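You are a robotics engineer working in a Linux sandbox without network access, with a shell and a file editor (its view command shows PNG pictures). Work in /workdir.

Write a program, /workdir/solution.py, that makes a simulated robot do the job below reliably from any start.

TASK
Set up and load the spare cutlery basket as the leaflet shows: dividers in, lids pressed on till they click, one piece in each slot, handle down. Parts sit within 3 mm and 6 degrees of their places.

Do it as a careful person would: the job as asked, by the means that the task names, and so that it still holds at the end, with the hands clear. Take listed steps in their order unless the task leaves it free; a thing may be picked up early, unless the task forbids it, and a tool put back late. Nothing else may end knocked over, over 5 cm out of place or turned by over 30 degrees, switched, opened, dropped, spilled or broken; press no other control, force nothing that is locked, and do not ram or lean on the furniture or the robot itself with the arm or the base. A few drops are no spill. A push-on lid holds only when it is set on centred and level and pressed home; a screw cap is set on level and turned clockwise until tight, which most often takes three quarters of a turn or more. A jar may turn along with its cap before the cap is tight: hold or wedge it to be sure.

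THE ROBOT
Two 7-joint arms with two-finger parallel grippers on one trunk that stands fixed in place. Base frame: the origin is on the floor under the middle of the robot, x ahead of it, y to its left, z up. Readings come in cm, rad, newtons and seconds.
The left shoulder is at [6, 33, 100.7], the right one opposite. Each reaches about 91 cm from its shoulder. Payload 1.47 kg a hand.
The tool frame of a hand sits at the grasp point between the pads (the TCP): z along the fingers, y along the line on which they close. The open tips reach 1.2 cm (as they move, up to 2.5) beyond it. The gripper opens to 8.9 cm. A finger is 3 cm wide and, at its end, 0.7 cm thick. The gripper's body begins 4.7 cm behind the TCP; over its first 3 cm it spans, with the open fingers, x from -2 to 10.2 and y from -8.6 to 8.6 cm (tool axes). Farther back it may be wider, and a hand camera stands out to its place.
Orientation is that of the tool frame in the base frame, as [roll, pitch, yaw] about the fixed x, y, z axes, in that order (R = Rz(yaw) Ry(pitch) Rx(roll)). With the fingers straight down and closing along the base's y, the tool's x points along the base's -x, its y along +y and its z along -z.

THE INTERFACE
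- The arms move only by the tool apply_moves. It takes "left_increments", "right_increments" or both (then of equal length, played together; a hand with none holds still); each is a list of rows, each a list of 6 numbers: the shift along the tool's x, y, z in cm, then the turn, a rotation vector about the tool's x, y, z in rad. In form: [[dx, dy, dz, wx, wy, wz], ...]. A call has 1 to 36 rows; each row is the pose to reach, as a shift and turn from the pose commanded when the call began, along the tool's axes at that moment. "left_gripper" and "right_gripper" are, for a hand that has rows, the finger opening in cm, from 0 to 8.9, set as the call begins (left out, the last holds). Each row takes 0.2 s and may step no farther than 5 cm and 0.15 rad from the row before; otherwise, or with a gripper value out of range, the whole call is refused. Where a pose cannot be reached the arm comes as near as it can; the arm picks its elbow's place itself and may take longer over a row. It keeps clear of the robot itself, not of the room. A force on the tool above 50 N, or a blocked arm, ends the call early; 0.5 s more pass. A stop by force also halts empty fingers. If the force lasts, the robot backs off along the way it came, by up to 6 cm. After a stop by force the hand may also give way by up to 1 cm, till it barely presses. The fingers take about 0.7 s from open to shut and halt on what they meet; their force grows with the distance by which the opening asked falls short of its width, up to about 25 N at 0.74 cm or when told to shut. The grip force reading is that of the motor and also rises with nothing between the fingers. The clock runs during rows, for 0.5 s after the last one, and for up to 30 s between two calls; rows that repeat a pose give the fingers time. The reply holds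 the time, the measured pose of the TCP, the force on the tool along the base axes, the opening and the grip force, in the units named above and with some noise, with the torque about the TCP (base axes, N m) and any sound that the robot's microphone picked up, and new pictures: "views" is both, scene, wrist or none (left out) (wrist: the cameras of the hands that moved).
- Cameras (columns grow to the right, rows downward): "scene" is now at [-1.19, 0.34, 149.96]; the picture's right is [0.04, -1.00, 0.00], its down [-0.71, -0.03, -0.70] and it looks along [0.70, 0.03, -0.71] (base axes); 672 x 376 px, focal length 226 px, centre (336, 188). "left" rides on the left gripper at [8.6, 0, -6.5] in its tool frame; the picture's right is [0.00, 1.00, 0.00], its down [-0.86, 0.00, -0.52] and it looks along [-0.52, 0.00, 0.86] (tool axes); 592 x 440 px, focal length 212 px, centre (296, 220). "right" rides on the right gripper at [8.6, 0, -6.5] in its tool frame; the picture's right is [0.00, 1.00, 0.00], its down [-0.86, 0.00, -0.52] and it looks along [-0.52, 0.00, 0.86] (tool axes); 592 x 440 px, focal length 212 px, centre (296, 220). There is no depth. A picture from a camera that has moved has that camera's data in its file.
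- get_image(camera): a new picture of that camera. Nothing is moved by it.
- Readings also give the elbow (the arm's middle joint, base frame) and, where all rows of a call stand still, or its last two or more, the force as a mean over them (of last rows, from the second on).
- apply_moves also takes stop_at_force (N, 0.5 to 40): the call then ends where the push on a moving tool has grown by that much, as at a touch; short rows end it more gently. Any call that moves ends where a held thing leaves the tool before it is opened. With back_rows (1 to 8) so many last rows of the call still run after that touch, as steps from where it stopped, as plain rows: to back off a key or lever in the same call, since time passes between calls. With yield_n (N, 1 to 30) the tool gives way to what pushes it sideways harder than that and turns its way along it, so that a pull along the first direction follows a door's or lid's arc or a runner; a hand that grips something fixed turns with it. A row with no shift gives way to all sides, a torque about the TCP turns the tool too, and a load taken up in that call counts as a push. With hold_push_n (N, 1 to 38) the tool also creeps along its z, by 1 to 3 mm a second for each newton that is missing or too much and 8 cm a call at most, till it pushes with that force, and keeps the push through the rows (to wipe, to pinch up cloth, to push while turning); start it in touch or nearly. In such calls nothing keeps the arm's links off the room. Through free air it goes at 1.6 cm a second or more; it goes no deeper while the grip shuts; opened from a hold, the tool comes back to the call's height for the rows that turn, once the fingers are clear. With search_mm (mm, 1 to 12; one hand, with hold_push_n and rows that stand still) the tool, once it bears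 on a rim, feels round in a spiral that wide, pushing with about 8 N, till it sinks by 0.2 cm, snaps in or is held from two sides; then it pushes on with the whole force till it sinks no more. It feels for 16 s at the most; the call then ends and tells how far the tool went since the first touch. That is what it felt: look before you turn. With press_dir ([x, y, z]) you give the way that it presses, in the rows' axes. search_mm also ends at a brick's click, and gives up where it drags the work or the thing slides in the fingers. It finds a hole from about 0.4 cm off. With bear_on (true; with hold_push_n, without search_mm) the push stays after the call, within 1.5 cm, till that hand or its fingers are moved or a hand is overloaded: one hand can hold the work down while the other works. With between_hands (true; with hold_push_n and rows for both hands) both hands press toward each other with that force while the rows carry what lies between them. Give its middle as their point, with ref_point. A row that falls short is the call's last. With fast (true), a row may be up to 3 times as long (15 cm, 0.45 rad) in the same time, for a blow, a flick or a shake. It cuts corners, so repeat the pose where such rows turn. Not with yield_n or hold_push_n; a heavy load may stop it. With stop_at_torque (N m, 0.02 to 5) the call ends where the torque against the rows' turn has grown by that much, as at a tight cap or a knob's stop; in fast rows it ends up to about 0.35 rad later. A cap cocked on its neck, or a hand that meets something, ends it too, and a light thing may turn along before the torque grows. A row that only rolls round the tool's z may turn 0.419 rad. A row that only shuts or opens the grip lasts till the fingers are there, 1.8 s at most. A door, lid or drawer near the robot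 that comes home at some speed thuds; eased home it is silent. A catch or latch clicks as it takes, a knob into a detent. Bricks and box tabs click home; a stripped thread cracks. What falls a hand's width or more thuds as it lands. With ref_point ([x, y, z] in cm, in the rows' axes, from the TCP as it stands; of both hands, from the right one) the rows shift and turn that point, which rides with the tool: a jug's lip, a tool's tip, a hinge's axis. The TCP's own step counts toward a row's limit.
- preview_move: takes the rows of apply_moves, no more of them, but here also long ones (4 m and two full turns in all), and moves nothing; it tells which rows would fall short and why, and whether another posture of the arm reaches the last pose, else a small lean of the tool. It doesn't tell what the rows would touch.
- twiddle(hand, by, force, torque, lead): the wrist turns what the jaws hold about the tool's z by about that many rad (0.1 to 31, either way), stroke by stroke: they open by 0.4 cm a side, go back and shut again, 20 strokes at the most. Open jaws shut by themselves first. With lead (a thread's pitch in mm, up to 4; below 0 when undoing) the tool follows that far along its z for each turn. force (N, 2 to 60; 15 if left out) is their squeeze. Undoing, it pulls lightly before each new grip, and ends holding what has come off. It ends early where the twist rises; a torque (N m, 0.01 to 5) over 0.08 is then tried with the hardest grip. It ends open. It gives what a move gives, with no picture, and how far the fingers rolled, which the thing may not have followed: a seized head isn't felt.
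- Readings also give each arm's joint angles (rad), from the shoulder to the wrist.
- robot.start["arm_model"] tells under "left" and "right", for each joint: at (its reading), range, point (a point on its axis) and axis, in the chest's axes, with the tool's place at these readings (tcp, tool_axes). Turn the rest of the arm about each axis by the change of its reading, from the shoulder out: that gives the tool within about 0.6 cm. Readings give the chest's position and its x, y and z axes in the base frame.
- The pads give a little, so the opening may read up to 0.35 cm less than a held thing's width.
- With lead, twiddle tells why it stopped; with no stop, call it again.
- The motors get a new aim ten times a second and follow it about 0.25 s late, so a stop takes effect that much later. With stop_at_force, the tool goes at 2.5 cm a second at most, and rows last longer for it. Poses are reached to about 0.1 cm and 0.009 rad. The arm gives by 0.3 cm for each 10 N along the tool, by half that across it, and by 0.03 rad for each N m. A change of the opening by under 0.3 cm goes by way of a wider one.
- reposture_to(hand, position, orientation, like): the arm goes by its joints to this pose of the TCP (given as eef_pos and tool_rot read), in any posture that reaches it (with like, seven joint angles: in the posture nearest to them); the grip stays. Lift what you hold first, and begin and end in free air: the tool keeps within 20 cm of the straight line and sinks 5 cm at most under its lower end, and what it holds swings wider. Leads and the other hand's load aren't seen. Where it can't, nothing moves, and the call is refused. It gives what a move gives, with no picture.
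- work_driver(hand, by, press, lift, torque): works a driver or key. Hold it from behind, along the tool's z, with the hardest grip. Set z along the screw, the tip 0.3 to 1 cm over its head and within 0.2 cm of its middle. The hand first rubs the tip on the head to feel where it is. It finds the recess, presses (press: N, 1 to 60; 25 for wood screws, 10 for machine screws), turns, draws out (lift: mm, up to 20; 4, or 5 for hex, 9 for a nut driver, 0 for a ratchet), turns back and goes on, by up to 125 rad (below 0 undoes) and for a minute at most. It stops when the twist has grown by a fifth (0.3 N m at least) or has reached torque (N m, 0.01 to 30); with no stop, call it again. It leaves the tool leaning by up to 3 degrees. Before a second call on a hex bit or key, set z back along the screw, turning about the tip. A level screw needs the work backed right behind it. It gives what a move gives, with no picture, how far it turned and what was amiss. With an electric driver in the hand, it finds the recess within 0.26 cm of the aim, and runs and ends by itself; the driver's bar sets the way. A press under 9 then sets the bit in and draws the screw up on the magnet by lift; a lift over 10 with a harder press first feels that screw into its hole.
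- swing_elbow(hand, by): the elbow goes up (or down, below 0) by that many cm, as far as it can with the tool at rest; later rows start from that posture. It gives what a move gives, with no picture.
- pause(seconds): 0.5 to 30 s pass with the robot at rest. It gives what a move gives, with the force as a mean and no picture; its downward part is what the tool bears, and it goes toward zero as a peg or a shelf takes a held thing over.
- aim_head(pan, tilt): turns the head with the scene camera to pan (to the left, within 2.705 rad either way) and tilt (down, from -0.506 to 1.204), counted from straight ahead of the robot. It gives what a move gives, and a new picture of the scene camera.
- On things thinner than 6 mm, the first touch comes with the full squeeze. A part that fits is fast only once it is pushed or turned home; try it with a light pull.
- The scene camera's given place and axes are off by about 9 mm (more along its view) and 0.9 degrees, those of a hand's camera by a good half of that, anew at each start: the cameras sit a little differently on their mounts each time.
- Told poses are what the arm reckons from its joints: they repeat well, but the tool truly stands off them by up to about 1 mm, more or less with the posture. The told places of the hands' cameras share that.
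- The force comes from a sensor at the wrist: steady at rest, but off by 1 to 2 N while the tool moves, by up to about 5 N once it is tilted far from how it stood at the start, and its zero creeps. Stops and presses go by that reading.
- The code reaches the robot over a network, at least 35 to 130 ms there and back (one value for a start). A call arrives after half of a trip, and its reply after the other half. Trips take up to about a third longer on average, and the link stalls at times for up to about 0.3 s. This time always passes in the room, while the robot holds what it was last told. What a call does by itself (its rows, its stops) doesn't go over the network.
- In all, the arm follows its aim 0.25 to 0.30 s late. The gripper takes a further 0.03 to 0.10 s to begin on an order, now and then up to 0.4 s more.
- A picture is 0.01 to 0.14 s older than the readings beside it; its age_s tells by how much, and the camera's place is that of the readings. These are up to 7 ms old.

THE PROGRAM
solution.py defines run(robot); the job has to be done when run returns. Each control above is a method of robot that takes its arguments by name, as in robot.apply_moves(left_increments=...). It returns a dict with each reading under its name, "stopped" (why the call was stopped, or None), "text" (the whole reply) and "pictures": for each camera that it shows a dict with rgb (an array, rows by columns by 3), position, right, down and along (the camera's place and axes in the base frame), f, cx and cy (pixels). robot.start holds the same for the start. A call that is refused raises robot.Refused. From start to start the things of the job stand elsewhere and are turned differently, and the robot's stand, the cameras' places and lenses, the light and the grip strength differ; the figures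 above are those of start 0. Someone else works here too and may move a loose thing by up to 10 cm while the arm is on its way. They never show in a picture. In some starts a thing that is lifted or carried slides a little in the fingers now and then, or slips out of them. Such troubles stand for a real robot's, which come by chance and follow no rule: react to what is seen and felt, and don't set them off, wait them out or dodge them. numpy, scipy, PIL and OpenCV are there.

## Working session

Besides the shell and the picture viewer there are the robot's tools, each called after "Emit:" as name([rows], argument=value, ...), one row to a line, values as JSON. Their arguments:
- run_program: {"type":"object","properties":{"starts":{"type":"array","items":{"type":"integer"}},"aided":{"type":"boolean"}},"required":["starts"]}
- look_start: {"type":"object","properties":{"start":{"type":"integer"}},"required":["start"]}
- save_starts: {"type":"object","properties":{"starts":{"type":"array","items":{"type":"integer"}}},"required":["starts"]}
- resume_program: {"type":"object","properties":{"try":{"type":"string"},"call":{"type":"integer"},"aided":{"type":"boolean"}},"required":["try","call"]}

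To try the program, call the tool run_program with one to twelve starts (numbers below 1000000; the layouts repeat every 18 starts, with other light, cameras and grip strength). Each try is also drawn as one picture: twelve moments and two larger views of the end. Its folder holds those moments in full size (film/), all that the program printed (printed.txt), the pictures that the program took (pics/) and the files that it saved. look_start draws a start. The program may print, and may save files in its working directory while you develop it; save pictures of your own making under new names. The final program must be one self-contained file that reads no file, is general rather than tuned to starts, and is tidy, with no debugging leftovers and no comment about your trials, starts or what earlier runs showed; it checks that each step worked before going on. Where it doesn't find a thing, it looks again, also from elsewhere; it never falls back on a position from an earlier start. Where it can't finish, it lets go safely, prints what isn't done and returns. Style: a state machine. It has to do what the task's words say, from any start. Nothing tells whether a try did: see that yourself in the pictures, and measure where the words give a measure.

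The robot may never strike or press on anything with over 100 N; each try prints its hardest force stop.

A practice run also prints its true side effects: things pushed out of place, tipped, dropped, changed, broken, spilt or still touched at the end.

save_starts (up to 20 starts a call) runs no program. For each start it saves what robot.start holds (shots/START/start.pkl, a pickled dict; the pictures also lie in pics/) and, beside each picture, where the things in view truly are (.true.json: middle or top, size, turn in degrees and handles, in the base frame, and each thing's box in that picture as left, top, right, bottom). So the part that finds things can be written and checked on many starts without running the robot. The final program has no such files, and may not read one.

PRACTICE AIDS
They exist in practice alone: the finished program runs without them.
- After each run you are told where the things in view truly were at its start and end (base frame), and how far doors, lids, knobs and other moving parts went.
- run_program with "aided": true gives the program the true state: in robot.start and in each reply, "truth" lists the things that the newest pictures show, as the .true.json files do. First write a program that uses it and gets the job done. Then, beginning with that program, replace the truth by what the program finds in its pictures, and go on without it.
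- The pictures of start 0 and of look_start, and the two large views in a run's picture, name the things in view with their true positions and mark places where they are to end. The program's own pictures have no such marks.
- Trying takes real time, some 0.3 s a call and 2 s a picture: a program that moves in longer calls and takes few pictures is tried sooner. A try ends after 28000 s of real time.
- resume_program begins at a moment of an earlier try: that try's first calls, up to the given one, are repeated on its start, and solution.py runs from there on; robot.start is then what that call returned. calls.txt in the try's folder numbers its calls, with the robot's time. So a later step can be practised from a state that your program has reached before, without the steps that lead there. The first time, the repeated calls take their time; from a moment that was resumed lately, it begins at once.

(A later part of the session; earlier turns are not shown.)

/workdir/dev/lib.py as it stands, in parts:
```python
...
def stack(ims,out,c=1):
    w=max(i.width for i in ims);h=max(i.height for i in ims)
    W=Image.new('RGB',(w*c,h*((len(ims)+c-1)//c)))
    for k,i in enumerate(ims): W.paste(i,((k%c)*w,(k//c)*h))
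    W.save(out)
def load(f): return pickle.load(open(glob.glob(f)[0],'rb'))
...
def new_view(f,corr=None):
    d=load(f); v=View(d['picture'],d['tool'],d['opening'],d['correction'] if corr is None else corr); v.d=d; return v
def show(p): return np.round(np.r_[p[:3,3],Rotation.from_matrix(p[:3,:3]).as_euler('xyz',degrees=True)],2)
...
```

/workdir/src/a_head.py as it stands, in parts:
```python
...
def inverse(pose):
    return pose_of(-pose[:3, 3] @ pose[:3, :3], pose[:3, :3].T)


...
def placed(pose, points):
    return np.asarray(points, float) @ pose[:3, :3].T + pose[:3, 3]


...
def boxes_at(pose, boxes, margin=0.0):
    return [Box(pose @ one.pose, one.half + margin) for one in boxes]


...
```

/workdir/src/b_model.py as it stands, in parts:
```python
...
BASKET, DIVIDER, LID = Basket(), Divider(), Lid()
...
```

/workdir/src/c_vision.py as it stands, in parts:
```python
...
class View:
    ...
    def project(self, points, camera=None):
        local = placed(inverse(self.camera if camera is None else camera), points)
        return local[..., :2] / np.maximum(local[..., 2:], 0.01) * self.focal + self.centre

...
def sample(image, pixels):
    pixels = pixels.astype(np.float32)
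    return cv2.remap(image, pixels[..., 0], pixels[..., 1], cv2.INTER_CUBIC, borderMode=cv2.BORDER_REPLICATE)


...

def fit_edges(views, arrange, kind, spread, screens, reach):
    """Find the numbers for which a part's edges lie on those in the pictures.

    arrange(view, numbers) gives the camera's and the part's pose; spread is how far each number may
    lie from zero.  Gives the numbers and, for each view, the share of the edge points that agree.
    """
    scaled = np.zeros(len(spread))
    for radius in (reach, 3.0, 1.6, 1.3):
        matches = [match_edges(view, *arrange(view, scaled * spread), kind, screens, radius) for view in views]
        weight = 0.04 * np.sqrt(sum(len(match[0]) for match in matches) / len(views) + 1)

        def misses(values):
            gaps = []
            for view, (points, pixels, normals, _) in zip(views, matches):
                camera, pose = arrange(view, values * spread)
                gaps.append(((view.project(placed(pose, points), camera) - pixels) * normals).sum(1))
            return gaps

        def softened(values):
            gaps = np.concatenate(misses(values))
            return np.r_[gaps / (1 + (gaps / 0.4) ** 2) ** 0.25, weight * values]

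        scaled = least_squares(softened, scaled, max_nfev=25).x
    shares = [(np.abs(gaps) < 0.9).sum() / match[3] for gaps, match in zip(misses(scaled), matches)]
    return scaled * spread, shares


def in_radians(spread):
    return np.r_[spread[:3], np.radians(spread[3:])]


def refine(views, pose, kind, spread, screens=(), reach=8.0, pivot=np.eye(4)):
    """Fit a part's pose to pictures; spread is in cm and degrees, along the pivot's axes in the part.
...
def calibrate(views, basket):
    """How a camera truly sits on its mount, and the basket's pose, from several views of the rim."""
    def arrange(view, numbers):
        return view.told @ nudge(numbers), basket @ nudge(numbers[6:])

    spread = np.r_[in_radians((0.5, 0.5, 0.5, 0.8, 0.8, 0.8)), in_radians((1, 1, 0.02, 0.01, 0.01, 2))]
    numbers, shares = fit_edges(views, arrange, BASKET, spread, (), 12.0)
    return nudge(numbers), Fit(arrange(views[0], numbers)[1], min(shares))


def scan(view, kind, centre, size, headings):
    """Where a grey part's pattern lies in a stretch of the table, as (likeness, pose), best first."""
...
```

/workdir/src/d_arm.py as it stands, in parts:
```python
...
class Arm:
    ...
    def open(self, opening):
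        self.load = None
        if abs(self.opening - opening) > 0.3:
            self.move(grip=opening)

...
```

Emit:
run_program(starts=[6,0,17,8], aided=true)

```text
start 6: the program ran to its end; ended at 70 s after 29 calls; force stops 0; side effects: none; picture: runs/009_start6/film.png
truly, at the start (base frame, cm): basket divider middle [43.0, -0.3, 78.4], turned -90.0 degrees; basket divider middle [43.0, -5.5, 78.4], turned -90.0 degrees; basket divider middle [43.0, -10.7, 78.4], turned -90.0 degrees; dinner fork middle [58.3, 36.0, 76.2], turned -90.0 degrees; dinner fork middle [58.3, 31.6, 76.2], turned -90.0 degrees; dinner fork middle [58.3, 27.2, 76.2], turned -90.0 degrees; soup spoon middle [58.0, 22.4, 76.1], turned -90.0 degrees; soup spoon middle [58.0, 17.3, 76.1], turned -90.0 degrees; soup spoon middle [58.0, 12.2, 76.1], turned -90.0 degrees; cake fork middle [56.1, -23.8, 76.2], turned -90.0 degrees; cake fork middle [56.1, -28.2, 76.2], turned -90.0 degrees; cake fork middle [56.1, -32.6, 76.2], turned -90.0 degrees; coffee spoon middle [55.9, -37.1, 76.2], turned -90.0 degrees; coffee spoon middle [55.9, -41.5, 76.2], turned -90.0 degrees; coffee spoon middle [55.9, -45.9, 76.2], turned -90.0 degrees; slotted lid middle [42.8, 36.3, 75.9], turned 12.0 degrees
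truly, at the end (base frame, cm): basket divider middle [43.0, -0.3, 78.4], turned -90.0 degrees; basket divider middle [43.0, -5.5, 78.4], turned -90.0 degrees; basket divider middle [43.0, -10.7, 78.4], turned -90.0 degrees; dinner fork middle [58.3, 36.0, 76.2], turned -90.0 degrees; dinner fork middle [58.3, 31.6, 76.2], turned -90.0 degrees; dinner fork middle [58.3, 27.2, 76.2], turned -90.0 degrees; soup spoon middle [58.0, 22.4, 76.1], turned -90.0 degrees; soup spoon middle [58.0, 17.3, 76.1], turned -90.0 degrees; soup spoon middle [58.0, 12.2, 76.1], turned -90.0 degrees; cake fork middle [56.1, -23.8, 76.2], turned -90.0 degrees; cake fork middle [56.1, -28.2, 76.2], turned -90.0 degrees; cake fork middle [56.1, -32.6, 76.2], turned -90.0 degrees; coffee spoon middle [55.9, -37.1, 76.2], turned -90.0 degrees; coffee spoon middle [55.9, -41.5, 76.2], turned -90.0 degrees; coffee spoon middle [55.9, -45.9, 76.2], turned -90.0 degrees; slotted lid middle [42.8, 36.3, 75.9], turned 12.0 degrees
8] F [-0.6, 0.0, 0.0] w 0.0 q [0.7, 0.2, -0.0, 1.8, 0.2, 1.0, 2.2]
  look v0022_calibrate_l.pkl
     calibration [-0.39  0.45 -0.59 -0.47  0.39 -0.03] basket [59.05 -7.57 74.78 -0.   -0.    0.13] share 0.85 4
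== search divider 1 (call 22, cpu 5, real 54)
  23 t51 l rep  [35.01, 25.31, 96.78] F [0.6, -1.8, -1.4] w 0.0 q [0.9, -1.2, -0.5, 3.0, -0.9, 1.0, 1.0]
  look v0024_search_l.pkl
  25 t58 l rep  [34.88, 44.22, 105.32] F [-0.3, -1.2, -0.6] w 0.0 q [-0.4, -0.7, -0.1, 2.4, 0.2, 1.3, -1.2]
  26 t62 r rep  [34.68, -7.6, 96.79] F [0.7, 0.2, 1.2] w 0.0 q [0.6, -0.5, 0.2, 2.7, -0.5, 0.7, 1.2]
  look v0027_search_r.pkl
  28 t70 r rep  [35.08, -42.93, 96.74] F [0.6, 0.2, 1.3] w 0.0 q [-0.6, -0.8, -0.0, 2.8, 0.6, 1.0, -1.5]
  look v0029_search_r.pkl
     loose dinner fork [49.44 36.83 73.83  7.01 -5.3  -1.74]
     loose lid [ 42.78  36.3   74.52  -0.13  -1.92 103.06]
     loose dinner fork [49.33 31.94 74.3   5.77 -3.59 -0.54]
     loose dinner fork [49.77 27.22 75.13  2.04  4.68  0.25]
     loose soup spoon [49.09 22.21 75.22 -2.63 -0.45  0.24]
     loose divider [63.82 21.77 74.8  -0.    0.01 90.51]
     loose soup spoon [49.5  16.5  73.97 -5.61 -5.08  1.93]
     loose lid [40.51 12.31 74.77 -0.23  0.84 86.12]
     loose soup spoon [49.54 10.82 73.73 -2.96 -5.89  3.54]
     loose divider [34.54  7.2  74.78 -0.01 -0.   89.76]
     loose divider [43.02 -0.42 74.77  0.    0.08  0.17]
     loose divider [42.93 -5.5  74.77 -0.    0.05 -0.25]
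     loose divider [ 42.86 -10.7   74.68   0.     0.3   -0.22]
     loose divider [ 50.4  -18.64  74.8   -0.     0.    89.78]
     loose lid [ 39.44 -20.59  74.6    1.61   1.9  137.09]
     loose cake fork [ 49.23 -22.14  74.53   0.45  -3.82  -4.59]
     loose divider [ 37.28 -25.1   74.79   0.01  -0.01 136.44]
     loose cake fork [ 49.36 -26.81  74.02   4.    -5.87  -3.17]
     loose cake fork [ 48.89 -32.    75.36   1.48  -1.3   -0.89]
     loose divider [ 34.45 -32.34  74.81   0.    -0.04  90.78]
     loose divider [ 63.6  -35.27  74.81  -0.01  -0.01  89.38]
     loose coffee spoon [ 48.9  -36.74  75.7   -0.32   1.85  -0.05]
     loose divider [ 65.99 -38.09  74.8   -0.     0.04  92.6 ]
     loose coffee spoon [ 48.44 -41.25  76.95   1.86   5.02  -0.1 ]
     loose coffee spoon [ 48.67 -45.75  76.15  -0.71   2.45  -0.33]
     loose divider [ 60.46 -51.98  74.8   -0.    -0.01  90.84]
     loose lid [ 53.04 -57.63  74.04   0.4   -0.72  23.03]
== choose divider 1 (call 29, cpu 19, real 92)
real 91.59529328346252 cpu 19.216670312

start 0: the program ran to its end; ended at 63 s after 27 calls; force stops 0; side effects: none; picture: runs/009_start0/film.png
truly, at the start (base frame, cm): basket divider middle [63.0, -0.3, 78.4], turned -90.0 degrees; basket divider middle [63.0, -5.5, 78.4], turned -90.0 degrees; basket divider middle [63.0, -10.7, 78.4], turned -90.0 degrees; dinner fork middle [78.3, 36.0, 76.2], turned -90.0 degrees; dinner fork middle [78.3, 31.6, 76.2], turned -90.0 degrees; dinner fork middle [78.3, 27.2, 76.2], turned -90.0 degrees; soup spoon middle [78.0, 22.4, 76.1], turned -90.0 degrees; soup spoon middle [78.0, 17.3, 76.1], turned -90.0 degrees; soup spoon middle [78.0, 12.2, 76.1], turned -90.0 degrees; cake fork middle [76.1, -23.8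, 76.2], turned -90.0 degrees; cake fork middle [76.1, -28.2, 76.2], turned -90.0 degrees; cake fork middle [76.1, -32.6, 76.2], turned -90.0 degrees; coffee spoon middle [75.9, -37.1, 76.2], turned -90.0 degrees; coffee spoon middle [75.9, -41.5, 76.2], turned -90.0 degrees; coffee spoon middle [75.9, -45.9, 76.2], turned -90.0 degrees; slotted lid middle [60.2, 40.5, 75.7], turned -130.0 degrees
truly, at the end (base frame, cm): basket divider middle [63.0, -0.3, 78.4], turned -90.0 degrees; basket divider middle [63.0, -5.5, 78.4], turned -90.0 degrees; basket divider middle [63.0, -10.7, 78.4], turned -90.0 degrees; dinner fork middle [78.3, 36.0, 76.2], turned -90.0 degrees; dinner fork middle [78.3, 31.6, 76.2], turned -90.0 degrees; dinner fork middle [78.3, 27.2, 76.2], turned -90.0 degrees; soup spoon middle [78.0, 22.4, 76.1], turned -90.0 degrees; soup spoon middle [78.0, 17.3, 76.1], turned -90.0 degrees; soup spoon middle [78.0, 12.2, 76.1], turned -90.0 degrees; cake fork middle [76.1, -23.8, 76.2], turned -90.0 degrees; cake fork middle [76.1, -28.2, 76.2], turned -90.0 degrees; cake fork middle [76.1, -32.6, 76.2], turned -90.0 degrees; coffee spoon middle [75.9, -37.1, 76.2], turned -90.0 degrees; coffee spoon middle [75.9, -41.5, 76.2], turned -90.0 degrees; coffee spoon middle [75.9, -45.9, 76.2], turned -90.0 degrees; slotted lid middle [60.2, 40.5, 75.7], turned -130.0 degrees
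 F [-0.1, 0.1, 0.1] w 0.0 q [0.0, 0.7, 0.3, 1.4, 0.7, 1.0, -1.7]
  look v0018_calibrate_l.pkl
  19 t41 l rep  [74.77, -1.48, 97.24] F [-0.1, -0.1, -0.1] w 0.0 q [0.7, 0.8, -0.2, 1.1, -0.4, 0.8, -2.2]
  look v0020_calibrate_l.pkl
     calibration [-0.54 -0.49  0.44  0.03  0.05 -0.34] basket [78.98 -7.35 74.74  0.    0.   -0.13] share 0.93 3
== search divider 1 (call 20, cpu 5, real 51)
  21 t46 l rep  [54.07, 25.41, 96.8] F [0.2, -0.1, -0.1] w 0.0 q [0.1, -0.2, 0.1, 2.5, -0.2, 0.3, 0.3]
  look v0022_search_l.pkl
  23 t53 l rep  [34.86, 44.29, 105.27] F [0.0, -0.1, 0.0] w 0.0 q [-0.4, -0.7, -0.1, 2.4, 0.2, 1.3, -1.2]
  24 t57 r rep  [54.09, -7.57, 96.8] F [0.1, -0.4, 0.1] w 0.0 q [0.5, -0.0, 0.1, 2.2, -0.6, 0.5, 1.0]
  look v0025_search_r.pkl
  26 t63 r rep  [54.08, -40.66, 96.82] F [0.1, 0.1, 0.0] w 0.0 q [-0.1, -0.2, -0.1, 2.5, 0.2, 0.3, -0.4]
  look v0027_search_r.pkl
     loose divider [53.73 47.86 74.79 -0.    0.01 90.36]
     loose lid [ 60.    40.63  74.27   4.09   2.64 140.75]
     loose dinner fork [69.3  36.98 73.84  6.52 -5.21 -2.34]
     loose dinner fork [69.12 32.09 74.32  5.67 -3.49 -1.14]
     loose divider [71.3  27.34 74.8  -0.   -0.   -0.37]
     loose divider [83.28 26.85 74.8  -0.   -0.   89.79]
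     loose soup spoon [68.57 22.45 76.17 -0.47  3.03 -0.39]
     loose soup spoon [68.87 16.95 75.02 -2.87 -1.01  0.45]
     loose lid [60.04 14.2  75.   -0.67 -0.85 70.74]
     loose soup spoon [68.54 11.96 75.63 -0.33 -0.48  0.22]
     loose divider [62.72 -0.17 74.75 -0.02  0.17 -0.07]
     loose divider [63.06 -5.47 74.78 -0.    0.01  0.06]
     loose divider [ 62.97 -10.69  74.68   0.     0.36  -0.09]
     loose divider [ 70.25 -19.    74.8    0.     0.02  89.59]
     loose divider [ 57.88 -20.47  74.8    0.    -0.    91.77]
     loose lid [ 60.45 -23.01  74.83  -0.66   0.59  91.77]
     loose cake fork [ 68.74 -23.67  76.13   1.17   0.78   0.6 ]
     loose cake fork [ 69.43 -27.12  74.03   4.23  -7.17  -3.18]
     loose cake fork [ 68.94 -32.28  75.42   2.14  -1.76  -0.6 ]
     loose coffee spoon [ 68.7  -37.12  76.77  -0.97   4.82   0.26]
     loose coffee spoon [ 68.89 -41.48  76.17   1.36   2.98  -0.29]
     loose lid [ 60.88 -43.75  75.05  -0.49  -0.16  56.58]
     loose coffee spoon [ 69.05 -46.08  75.56  -1.83   1.05  -0.29]
     loose divider [ 49.19 -48.07  74.79   0.     0.01   0.12]
     loose divider [ 80.27 -52.1   74.8   -0.    -0.    90.97]
== choose divider 1 (call 27, cpu 19, real 87)
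real 87.08010482788086 cpu 18.871681706

start 17: the program ran to its end; ended at 70 s after 29 calls; force stops 0; side effects: none; picture: runs/009_start17/film.png
truly, at the start (base frame, cm): basket divider middle [63.0, 9.7, 78.4], turned -90.0 degrees; basket divider middle [63.0, 4.5, 78.4], turned -90.0 degrees; basket divider middle [63.0, -0.7, 78.4], turned -90.0 degrees; dinner fork middle [78.3, 46.0, 76.2], turned -90.0 degrees; dinner fork middle [78.3, 41.6, 76.2], turned -90.0 degrees; dinner fork middle [78.3, 37.2, 76.2], turned -90.0 degrees; soup spoon middle [78.0, 32.4, 76.1], turned -90.0 degrees; soup spoon middle [78.0, 27.3, 76.1], turned -90.0 degrees; soup spoon middle [78.0, 22.2, 76.1], turned -90.0 degrees; cake fork middle [76.1, -13.8, 76.2], turned -90.0 degrees; cake fork middle [76.1, -18.2, 76.2], turned -90.0 degrees; cake fork middle [76.1, -22.6, 76.2], turned -90.0 degrees; coffee spoon middle [75.9, -27.1, 76.2], turned -90.0 degrees; coffee spoon middle [75.9, -31.5, 76.2], turned -90.0 degrees; coffee spoon middle [75.9, -35.9, 76.2], turned -90.0 degrees; slotted lid middle [59.2, 41.7, 75.9], turned -48.0 degrees
truly, at the end (base frame, cm): basket divider middle [63.0, 9.7, 78.4], turned -90.0 degrees; basket divider middle [63.0, 4.5, 78.4], turned -90.0 degrees; basket divider middle [63.0, -0.7, 78.4], turned -90.0 degrees; dinner fork middle [78.3, 46.0, 76.2], turned -90.0 degrees; dinner fork middle [78.3, 41.6, 76.2], turned -90.0 degrees; dinner fork middle [78.3, 37.2, 76.2], turned -90.0 degrees; soup spoon middle [78.0, 32.4, 76.1], turned -90.0 degrees; soup spoon middle [78.0, 27.3, 76.1], turned -90.0 degrees; soup spoon middle [78.0, 22.2, 76.1], turned -90.0 degrees; cake fork middle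 [76.1, -13.8, 76.2], turned -90.0 degrees; cake fork middle [76.1, -18.2, 76.2], turned -90.0 degrees; cake fork middle [76.1, -22.6, 76.2], turned -90.0 degrees; coffee spoon middle [75.9, -27.1, 76.2], turned -90.0 degrees; coffee spoon middle [75.9, -31.5, 76.2], turned -90.0 degrees; coffee spoon middle [75.9, -35.9, 76.2], turned -90.0 degrees; slotted lid middle [59.2, 41.7, 75.9], turned -48.0 degrees
 1.1, 0.1, 1.3, 1.9]
  look v0022_calibrate_l.pkl
     calibration [-0.43  0.54  0.77  0.55  0.1  -0.32] basket [79.1   2.47 74.73 -0.    0.    0.39] share 0.77 4
== search divider 1 (call 22, cpu 5, real 57)
  23 t51 l rep  [54.66, 36.15, 96.78] F [0.3, 0.4, 0.3] w 0.0 q [0.0, -0.2, -0.1, 2.5, 0.1, 0.3, -0.1]
  look v0024_search_l.pkl
  25 t59 l rep  [54.44, 3.18, 96.85] F [0.3, 0.4, 0.5] w 0.0 q [0.5, 0.1, 0.2, 2.1, -0.6, 0.6, 1.1]
  look v0026_search_l.pkl
  27 t68 l rep  [34.92, 44.22, 105.24] F [0.4, 1.0, -0.6] w 0.0 q [-0.4, -0.7, -0.1, 2.4, 0.2, 1.3, -1.2]
  28 t70 r rep  [54.05, -29.91, 96.82] F [-1.2, 0.2, -0.3] w 0.0 q [0.0, -0.2, 0.0, 2.5, -0.1, 0.3, 0.1]
  look v0029_search_r.pkl
     loose dinner fork [68.71 46.06 75.83  0.16  1.06  0.03]
     loose dinner fork [69.29 41.91 74.38  5.49 -2.96 -0.42]
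     loose lid [59.04 41.47 75.07  0.13  0.2  42.67]
     loose dinner fork [69.08 37.16 75.09  0.97 -0.64  0.3 ]
     loose soup spoon [68.82 32.25 75.91 -0.98  1.71  0.14]
     loose soup spoon [68.97 26.91 75.55 -1.28  0.5   0.46]
     loose soup spoon [68.55 22.22 76.59 -0.5   2.59 -0.63]
     loose lid [ 59.07  18.71  74.14   1.89   3.39 123.06]
     loose divider [58.25 10.49 74.81 -0.   -0.03 89.68]
     loose divider [62.83  9.55 74.66 -0.    0.46  0.47]
     loose divider [62.83  4.37 74.65  0.    0.49  0.28]
     loose divider [62.88 -0.85 74.7   0.    0.32  0.74]
     loose divider [52.82 -2.7  74.79 -0.   -0.   90.26]
     loose divider [70.15 -4.62 74.88 -0.   -1.26 90.88]
     loose cake fork [ 68.24 -14.09  76.98   0.53   3.25   1.79]
     loose cake fork [ 69.28 -17.08  74.02   3.09  -5.68  -2.6 ]
     loose lid [ 61.55 -17.43  74.65  -0.44  -1.66 106.68]
     loose divider [ 58.48 -19.97  74.78   0.     0.   106.37]
     loose cake fork [ 68.25 -22.76  77.41  -1.31   6.     1.18]
     loose divider [ 54.47 -24.96  74.8   -0.     0.    90.15]
     loose coffee spoon [ 68.37 -27.12  77.25  -2.33   6.35   0.79]
     loose coffee spoon [ 68.71 -31.39  76.22   0.36   3.27   0.1 ]
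     loose lid [ 60.1  -34.56  75.09  -0.94   0.25   6.97]
     loose coffee spoon [ 68.52 -35.75  76.76  -0.42   4.86  -0.59]
     loose divider [ 59.07 -35.99  74.63   0.01   0.1    7.  ]
     loose divider [ 49.02 -38.49  74.79   0.01  -0.01   0.06]
     loose divider [ 70.27 -45.95  74.8    0.    -0.02  90.27]
     loose divider [ 76.16 -45.96  74.79   0.01   0.01  94.33]
== choose divider 1 (call 29, cpu 20, real 94)
real 94.00194191932678 cpu 19.756259346

start 8: the program ran to its end; ended at 52 s after 23 calls; force stops 0; side effects: none; picture: runs/009_start8/film.png
truly, at the start (base frame, cm): basket divider middle [48.0, -10.3, 78.4], turned -90.0 degrees; basket divider middle [48.0, -15.5, 78.4], turned -90.0 degrees; basket divider middle [48.0, -20.7, 78.4], turned -90.0 degrees; dinner fork middle [63.3, 26.0, 76.2], turned -90.0 degrees; dinner fork middle [63.3, 21.6, 76.2], turned -90.0 degrees; dinner fork middle [63.3, 17.2, 76.2], turned -90.0 degrees; soup spoon middle [63.0, 12.4, 76.1], turned -90.0 degrees; soup spoon middle [63.0, 7.3, 76.1], turned -90.0 degrees; soup spoon middle [63.0, 2.2, 76.1], turned -90.0 degrees; cake fork middle [61.1, -33.8, 76.2], turned -90.0 degrees; cake fork middle [61.1, -38.2, 76.2], turned -90.0 degrees; cake fork middle [61.1, -42.6, 76.2], turned -90.0 degrees; coffee spoon middle [60.9, -47.1, 76.2], turned -90.0 degrees; coffee spoon middle [60.9, -51.5, 76.2], turned -90.0 degrees; coffee spoon middle [60.9, -55.9, 76.2], turned -90.0 degrees; slotted lid middle [48.3, 28.3, 75.9], turned 174.0 degrees
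truly, at the end (base frame, cm): basket divider middle [48.0, -10.3, 78.4], turned -90.0 degrees; basket divider middle [48.0, -15.5, 78.4], turned -90.0 degrees; basket divider middle [48.0, -20.7, 78.4], turned -90.0 degrees; dinner fork middle [63.3, 26.0, 76.2], turned -90.0 degrees; dinner fork middle [63.3, 21.6, 76.2], turned -90.0 degrees; dinner fork middle [63.3, 17.2, 76.2], turned -90.0 degrees; soup spoon middle [63.0, 12.4, 76.1], turned -90.0 degrees; soup spoon middle [63.0, 7.3, 76.1], turned -90.0 degrees; soup spoon middle [63.0, 2.2, 76.1], turned -90.0 degrees; cake fork middle [61.1, -33.8, 76.2], turned -90.0 degrees; cake fork middle [61.1, -38.2, 76.2], turned -90.0 degrees; cake fork middle [61.1, -42.6, 76.2], turned -90.0 degrees; coffee spoon middle [60.9, -47.1, 76.2], turned -90.0 degrees; coffee spoon middle [60.9, -51.5, 76.2], turned -90.0 degrees; coffee spoon middle [60.9, -55.9, 76.2], turned -90.0 degrees; slotted lid middle [48.3, 28.3, 75.9], turned 174.0 degrees
.7, -0.7, 2.1, -0.4, 1.6, -2.4]
  2 t4 l rep  [34.88, 44.31, 105.28] F [0.3, -0.1, 0.0] w 8.88 q [-0.4, -0.7, -0.1, 2.4, 0.2, 1.3, -1.2]
  3 t8 r rep  [49.96, -3.99, 104.82] F [-0.1, -0.2, 0.1] w 0.0 q [0.7, -0.1, -0.0, 2.1, -0.5, 0.8, 1.0]
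  look v0004_find_basket_r.pkl
     fit basket share 1.00 moved [-0.35  0.97  1.45] [ 0.04 -0.2   0.22] at [ 63.9  -17.53  76.25] [ 0.04 -0.2   0.22]
== calibrate divider 1 (call 4, cpu 3, real 11)
  5 t12 r rep  [54.91, -19.54, 92.65] F [0.0, -0.2, -0.1] w 0.0 q [0.2, -0.1, 0.0, 2.4, -0.5, 0.3, 0.7]
  look v0006_calibrate_r.pkl
  7 t16 r rep  [53.92, -29.07, 91.99] F [0.0, -0.2, 0.1] w 0.0 q [-0.3, 0.2, 0.1, 2.0, 0.8, 1.2, -2.2]
  look v0008_calibrate_r.pkl
  9 t18 r rep  [59.53, -23.45, 97.36] F [0.3, -0.1, 0.3] w 0.0 q [-0.0, -0.1, 0.2, 2.3, -0.6, 0.4, -2.3]
  look v0010_calibrate_r.pkl
  11 t24 r rep  [52.96, -21.01, 94.78] F [0.2, -0.1, -0.1] w 0.0 q [-0.0, 0.0, 0.2, 2.1, 0.2, 1.0, 1.7]
  look v0012_calibrate_r.pkl
     calibration [ 0.16 -0.16  1.22 -0.01 -0.66 -0.11] basket [ 64.07 -17.27  74.82   0.     0.     0.07] share 0.87 4
  13 t26 l app 1 [34.92, 44.27, 105.27] F [0.0, -0.2, 0.0] w 0.0 q [-0.4, -0.7, -0.1, 2.4, 0.2, 1.3, -1.2]
  14 t30 r rep  [34.89, -44.3, 105.25] F [0.2, -0.1, 0.4] w 0.0 q [-0.4, -0.7, -0.2, 2.4, 0.2, 1.3, -1.2]
  15 t33 l rep  [55.02, -15.29, 92.64] F [0.0, -0.6, -0.6] w 0.0 q [1.0, 0.6, -0.2, 1.5, -0.5, 0.8, 1.2]
  look v0016_calibrate_l.pkl
  17 t38 l rep  [54.06, -5.75, 92.06] F [0.2, -0.2, 1.0] w 0.0 q [0.3, 0.4, 0.2, 1.9, 1.0, 0.7, -1.8]
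  look v0018_calibrate_l.pkl
  19 t40 l rep  [59.68, -11.42, 97.31] F [0.2, -0.4, -0.7] w 0.0 q [0.9, 0.6, -0.1, 1.4, -0.6, 0.9, -1.9]
  look v0020_calibrate_l.pkl
  21 t46 l rep  [53.05, -13.83, 94.81] F [0.1, -0.1, 0.1] w 0.0 q [0.8, 0.6, -0.0, 1.3, 0.2, 1.1, 2.3]
  look v0022_calibrate_l.pkl
     calibration [-0.15 -0.1   0.85  0.42  0.98 -2.37] basket [ 64.45 -16.87  74.76   0.    -0.     2.61] share 0.37 4
divider 1: the left camera's pictures of the basket do not agree
== recover divider 1 (call 22, cpu 5, real 56)
== finish divider 1 (call 22, cpu 5, real 56)
  23 t52 l rep  [34.9, 44.3, 105.31] F [0.0, -0.2, 0.1] w 0.0 q [-0.4, -0.7, -0.1, 2.4, 0.2, 1.3, -1.2]
Not done: divider 1, divider 2, divider 3, lid 1, lid 2, lid 3, lid 4, dinner fork 1, dinner fork 2, dinner fork 3, soup spoon 1, soup spoon 2, soup spoon 3, cake fork 1, cake fork 2, cake fork 3, coffee spoon 1, coffee spoon 2, coffee spoon 3
real 61.378220081329346 cpu 5.482129165
```

```bash
cd /workdir; ls -la --time-style=full-iso runs/009_start*/printed.txt runs/009_start*/state_0000*; wc -l src/*; grep -h -E 'calibration|fit basket' runs/009*/printed.txt; cat > dev/vm.py <<'E'
from lib import *
import argparse
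ap=argparse.ArgumentParser(); ap.add_argument('files',nargs='+'); ap.add_argument('-c',type=int,default=3); ap.add_argument('-s',type=float,default=1); ap.add_argument('--crop')
a=ap.parse_args(); ims=[]
for f in a.files:
    im=Image.fromarray(load(f)['picture']['rgb'])
    if a.crop: im=im.crop(tuple(map(int,a.crop.split(','))))
    im=im.resize((int(im.width*a.s),int(im.height*a.s)),Image.BICUBIC); ImageDraw.Draw(im).text((3,3),f[5:],fill=(255,255,0)); ims.append(im)
stack(ims,'/workdir/tmp/a.png',min(a.c,len(ims)))
E
python3 dev/vm.py runs/009_start8/v*.pkl runs/009_start6/v*search*.pkl -c 4 -s 0.8
```

```text
-rw-r--r-- 1 agent agent 4083 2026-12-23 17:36:51.118741548 +0000 runs/009_start0/printed.txt
-rw-r--r-- 1 agent agent 2949 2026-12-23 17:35:24.039884390 +0000 runs/009_start0/state_0000_find_basket.pkl
-rw-r--r-- 1 agent agent 4380 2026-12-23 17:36:58.051253312 +0000 runs/009_start17/printed.txt
-rw-r--r-- 1 agent agent 2949 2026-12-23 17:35:24.050243039 +0000 runs/009_start17/state_0000_find_basket.pkl
-rw-r--r-- 1 agent agent 4344 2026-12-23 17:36:55.636587073 +0000 runs/009_start6/printed.txt
-rw-r--r-- 1 agent agent 2949 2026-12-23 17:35:24.042325753 +0000 runs/009_start6/state_0000_find_basket.pkl
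-rw-r--r-- 1 agent agent 2623 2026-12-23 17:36:25.424201313 +0000 runs/009_start8/printed.txt
-rw-r--r-- 1 agent agent 2949 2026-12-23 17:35:24.048698684 +0000 runs/009_start8/state_0000_find_basket.pkl
  115 src/a_head.py
  227 src/b_model.py
  277 src/c_vision.py
  194 src/d_arm.py
   82 src/e_bench.py
  409 src/f_job.py
 1304 total
     fit basket share 0.94 moved [-0.85 -0.1   1.26] [ 0.35  0.02 -0.01] at [79.15 -7.6  76.06] [ 0.35  0.02 -0.01]
     calibration [-0.22  0.22  1.29  0.29  0.05  0.08] basket [79.13 -7.42 74.85  0.    0.   -0.3 ] share 0.82 4
     calibration [-0.54 -0.49  0.44  0.03  0.05 -0.34] basket [78.98 -7.35 74.74  0.    0.   -0.13] share 0.93 3
     fit basket share 0.98 moved [ 0.4   0.14 -0.16] [-0.69  0.24 -0.59] at [79.4   2.89 74.64] [-0.69  0.24 -0.59]
     calibration [ 0.63  0.47 -0.05  0.16 -0.31 -0.33] basket [79.07  2.74 74.79 -0.    0.   -0.02] share 0.86 4
     calibration [-0.43  0.54  0.77  0.55  0.1  -0.32] basket [79.1   2.47 74.73 -0.    0.    0.39] share 0.77 4
     fit basket share 0.97 moved [ 0.23 -0.1  -0.04] [ 0.06 -1.44 -0.55] at [59.73 -7.85 74.76] [ 0.07 -1.44 -0.55]
     calibration [-0.35  0.06 -0.16 -0.94 -0.18 -0.13] basket [59.08 -7.35 74.88  0.    0.   -0.49] share 0.86 4
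     calibration [-0.39  0.45 -0.59 -0.47  0.39 -0.03] basket [59.05 -7.57 74.78 -0.   -0.    0.13] share 0.85 4
     fit basket share 1.00 moved [-0.35  0.97  1.45] [ 0.04 -0.2   0.22] at [ 63.9  -17.53  76.25] [ 0.04 -0.2   0.22]
     calibration [ 0.16 -0.16  1.22 -0.01 -0.66 -0.11] basket [ 64.07 -17.27  74.82   0.     0.     0.07] share 0.87 4
     calibration [-0.15 -0.1   0.85  0.42  0.98 -2.37] basket [ 64.45 -16.87  74.76   0.    -0.     2.61] share 0.37 4
```

View /workdir/tmp/a.png

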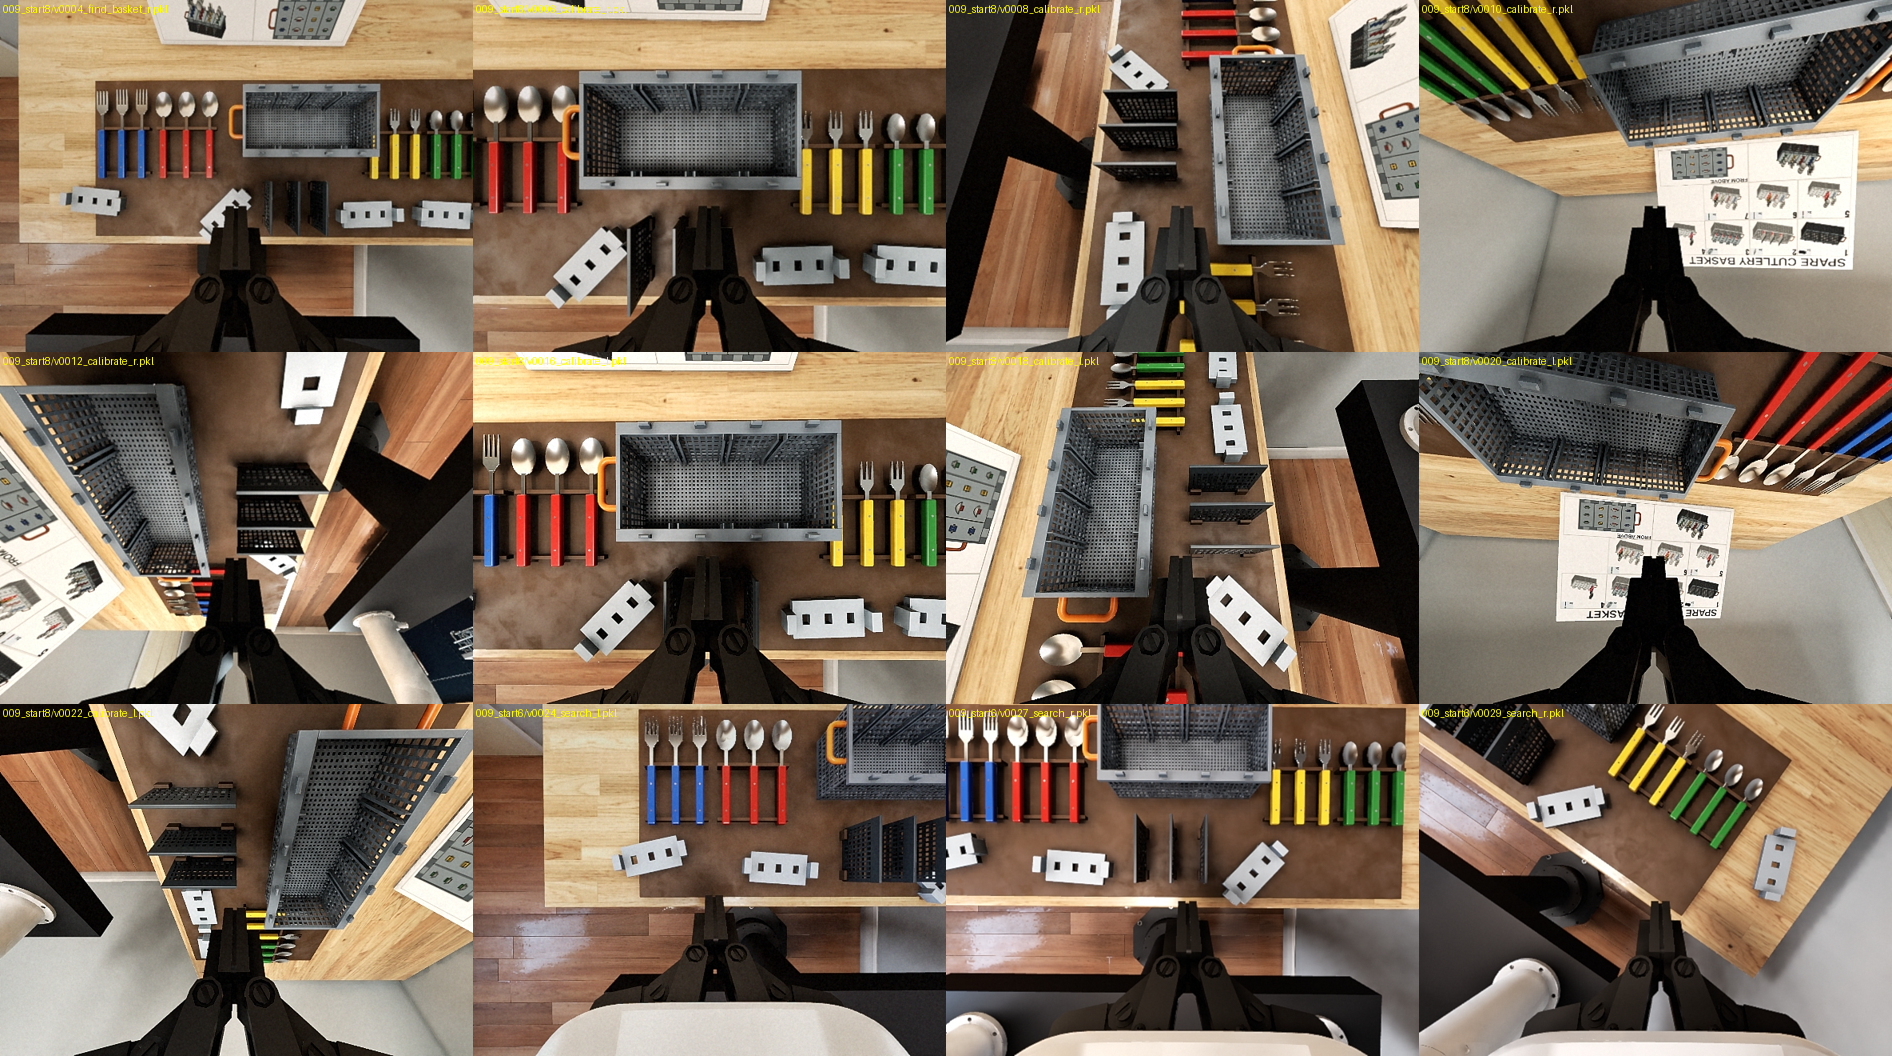

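```bash
cd /workdir && python3 - <<'E'
s=open('src/c_vision.py').read()
s=s.replace('''def fit_edges(views, arrange, kind, spread, screens, reach):''','''def fit_edges(views, arrange, kind, spread, screens, reach, start=0.0):''')
s=s.replace("scaled = np.zeros(len(spread))","scaled = start / spread")
s=s.replace("weight = 0.04 * np.sqrt","weight = 0.13 * np.sqrt")
s=s.replace('''    spread = np.r_[in_radians((0.5, 0.5, 0.5, 0.8, 0.8, 0.8)), in_radians((1, 1, 0.02, 0.01, 0.01, 2))]
    numbers, shares = fit_edges(views, arrange, BASKET, spread, (), 12.0)
''','''    spread = np.r_[in_radians((0.7, 0.7, 1.2, 1, 1, 1)), in_radians((0.7, 0.7, 0.02, 0.01, 0.01, 1))]
    numbers, shares = np.zeros(12), [0.0]
    for count in range(1, len(views) + 1):
        numbers, shares = fit_edges(views[:count], arrange, BASKET, spread, (), 18.0 if count == 1 else 10.0, numbers)
''')
open('src/c_vision.py','w').write(s)
E
cat > dev/t7.py <<'E'
from lib import *
for d in sorted(glob.glob('/workdir/runs/009_*')):
    for h in 'rl':
        V=[new_view(f) for f in sorted(glob.glob(d+f'/v*calibrate_{h}.pkl'))]
        t=time.time(); c,fit=calibrate(V,V[0].d['basket']); print(d[-8:],h,show(c),show(fit.pose),round(fit.share,2),round(time.time()-t,1),V[0].focal, show(inverse(V[0].tool)@V[0].told))
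for d in sorted(glob.glob('/workdir/runs/009_*')):
    for f in sorted(glob.glob(d+'/v*search*')):
        v=new_view(f); B=v.d['basket']; o=[]
        for lk,p in scan(v,DIVIDER,placed(B,(-8,0,0))[:2],(24,50),range(0,180,3))[:10]:
            fit=refine([v],p,DIVIDER,(1,1,.05,.1,.3,3),boxes_at(B,BASKET.body),4.0); q=inverse(B)@fit.pose
            top=sample(v.rgb,v.project(placed(fit.pose,[(x,0,7.3) for x in np.linspace(-4.5,4.5,10)]))[None])[0]
            o.append(('TRUE ' if abs(q[0,3]+16.2)<1 and abs(q[1,3]-2)<6 else '')+'%.2f %.2f (%d,%d) %s'%(lk,fit.share,q[0,3],q[1,3],np.median(top,0).astype(int)))
        print(f[-28:],' | '.join(o))
E
python3 dev/t7.py
```

```text
9_start0 r [-0.22  0.18  1.31  0.24  0.04  0.07] [79.15 -7.4  74.81  0.   -0.   -0.28] 0.79 1.9 211.5 [  8.51   0.16  -6.44 -30.95   0.17  90.04]
9_start0 l [-0.55 -0.43  0.41  0.13  0.08 -0.29] [78.95 -7.34 74.79 -0.    0.   -0.14] 0.93 1.1 211.5 [  8.63  -0.1   -6.49 -31.07  -0.12  89.87]
_start17 r [ 0.63  0.47 -0.05  0.15 -0.31 -0.32] [79.07  2.74 74.8  -0.    0.   -0.04] 0.84 1.7 211.5 [  8.65  -0.01  -6.41 -31.19  -0.04  90.  ]
_start17 l [-0.51  0.58  0.72  0.59  0.25 -0.41] [79.08  2.52 74.79 -0.    0.    0.53] 0.69 2.2 211.5 [  8.66   0.13  -6.47 -31.12   0.11  89.99]
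9_start6 r [-0.38  0.07 -0.12 -0.86 -0.11 -0.19] [59.11 -7.32 74.81 -0.   -0.   -0.39] 0.77 2.2 211.5 [  8.69   0.01  -6.45 -31.04  -0.04  89.91]
9_start6 l [-0.38  0.46 -0.59 -0.46  0.37 -0.02] [59.05 -7.56 74.8  -0.    0.    0.1 ] 0.85 1.8 211.5 [  8.55   0.11  -6.52 -31.04  -0.02  89.94]
9_start8 r [ 0.16 -0.18  1.23 -0.03 -0.65 -0.12] [ 64.08 -17.26  74.81   0.     0.     0.08] 0.85 1.4 211.5 [  8.6    0.02  -6.49 -31.24  -0.1   89.96]
9_start8 l [ 0.08  0.01  1.46  0.31 -0.06  0.03] [ 64.22 -17.28  74.8   -0.     0.     0.41] 0.94 1.7 211.5 [  8.64  -0.06  -6.42 -31.27  -0.1   89.99]
09_start0/v0022_search_l.pkl 0.91 0.62 (4,26) [254 237 194] | TRUE 0.89 0.95 (-16,2) [100 107 113] | TRUE 0.88 1.00 (-16,7) [105 111 115] | 0.87 0.63 (4,31) [255 245 204] | 0.86 0.00 (3,11) [196 199 202] | 0.81 0.00 (-1,11) [188 191 196] | 0.76 0.48 (-7,37) [110 156 232] | 0.75 0.41 (-7,41) [104 152 230] | 0.75 0.70 (-7,34) [112 157 235] | 0.73 0.56 (-24,40) [248 224 196]
09_start0/v0025_search_r.pkl TRUE 0.95 1.00 (-15,7) [97 98 99] | TRUE 0.95 1.00 (-15,1) [ 95  98 100] | TRUE 0.94 1.00 (-15,-3) [73 77 78] | 0.90 0.00 (1,12) [162 163 162] | 0.89 0.00 (0,12) [158 159 160] | 0.81 0.00 (1,-12) [137 144 149] | 0.78 0.00 (-1,-12) [134 141 147] | 0.75 0.61 (-7,27) [ 80 120 185] | 0.73 0.52 (-7,31) [ 65 108 178] | 0.69 0.00 (-5,2) [143 149 153]
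09_start0/v0027_search_r.pkl TRUE 0.93 1.00 (-15,-3) [ 96 101 105] | 0.90 0.00 (0,-11) [186 186 186] | 0.87 0.00 (1,-11) [191 191 191] | 0.72 0.00 (-5,-2) [170 175 180] | 0.71 0.00 (-5,-6) [166 170 174] | 0.67 0.84 (-29,-40) [183 182 179] | 0.66 0.53 (-2,-47) [198 175 133] | 0.64 0.75 (-8,-48) [200 174 132] | 0.61 0.53 (-24,-25) [231 225 215] | 0.61 0.58 (-24,-27) [232 228 218]
9_start17/v0024_search_l.pkl TRUE 0.79 0.91 (-15,1) [119 139 153] | TRUE 0.77 0.88 (-15,7) [120 139 152] | 0.76 0.47 (-7,34) [ 80 144 245] | 0.74 0.36 (-6,41) [ 74 141 243] | 0.74 0.61 (-20,7) [ 90 112 134] | 0.73 0.47 (-7,37) [ 81 146 246] | 0.73 0.79 (-1,12) [186 205 225] | 0.72 0.79 (2,12) [185 203 221] | 0.68 0.39 (-24,47) [254 253 228] | 0.65 0.58 (-24,18) [251 236 199]
9_start17/v0026_search_l.pkl TRUE 0.96 1.00 (-16,2) [126 136 146] | TRUE 0.95 0.97 (-16,7) [133 140 143] | TRUE 0.92 0.92 (-16,-3) [104 117 128] | 0.89 0.00 (2,12) [199 209 217] | 0.87 0.00 (-1,12) [201 212 221] | 0.75 0.00 (1,-12) [201 221 238] | 0.74 0.50 (-7,27) [ 75 142 240] | 0.74 0.55 (-24,-7) [234 210 174] | 0.69 0.00 (-1,-12) [187 207 222] | 0.68 0.62 (-6,2) [137 164 186]
9_start17/v0029_search_r.pkl 0.91 0.00 (1,-11) [154 162 165] | 0.88 0.00 (-1,-11) [152 160 164] | TRUE 0.83 0.97 (-16,-2) [ 91 100 106] | 0.82 0.66 (-6,-2) [ 91 108 124] | 0.80 0.82 (-6,-6) [ 92 111 127] | 0.71 0.80 (-8,-3) [68 77 86] | 0.70 0.82 (-8,0) [65 74 83] | 0.69 0.88 (-8,-7) [63 72 79] | 0.65 0.88 (-24,-27) [238 230 210] | 0.64 0.72 (-3,-48) [191 175 136]
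09_start6/v0024_search_l.pkl TRUE 0.90 1.00 (-16,7) [90 96 98] | TRUE 0.89 0.98 (-15,1) [86 88 94] | 0.85 0.60 (4,31) [209 184 142] | 0.85 0.60 (4,35) [211 187 142] | 0.84 0.60 (4,24) [204 179 138] | 0.84 0.60 (4,20) [203 176 134] | 0.84 0.00 (3,11) [145 148 154] | 0.79 0.00 (-1,11) [146 150 156] | 0.78 0.45 (-7,41) [ 58 106 194] | 0.77 0.41 (-6,37) [ 61 110 194]
09_start6/v0027_search_r.pkl TRUE 0.95 1.00 (-16,2) [130 125 123] | TRUE 0.95 1.00 (-16,7) [129 124 121] | TRUE 0.93 1.00 (-16,-3) [95 94 94] | 0.91 0.65 (-24,33) [251 240 214] | 0.91 0.00 (2,12) [186 184 186] | 0.89 0.00 (0,12) [187 185 186] | 0.85 0.00 (1,-12) [175 177 183] | 0.82 0.00 (-1,-12) [173 175 181] | 0.72 0.44 (-7,28) [ 63 114 208] | 0.71 0.00 (-6,-3) [175 177 183]
09_start6/v0029_search_r.pkl TRUE 0.95 1.00 (-16,-2) [105 106 109] | 0.87 0.41 (-24,4) [241 212 182] | TRUE 0.83 0.88 (-16,2) [106 105 107] | 0.69 0.64 (6,-48) [203 166 118] | 0.69 0.48 (-24,-25) [251 244 228] | 0.66 0.79 (-8,-11) [59 55 54] | 0.65 0.39 (5,-44) [207 169 116] | 0.64 0.59 (-19,2) [110 108 107] | 0.61 0.62 (6,-30) [222 190 140] | 0.61 0.54 (13,-47) [203 163 114]
```

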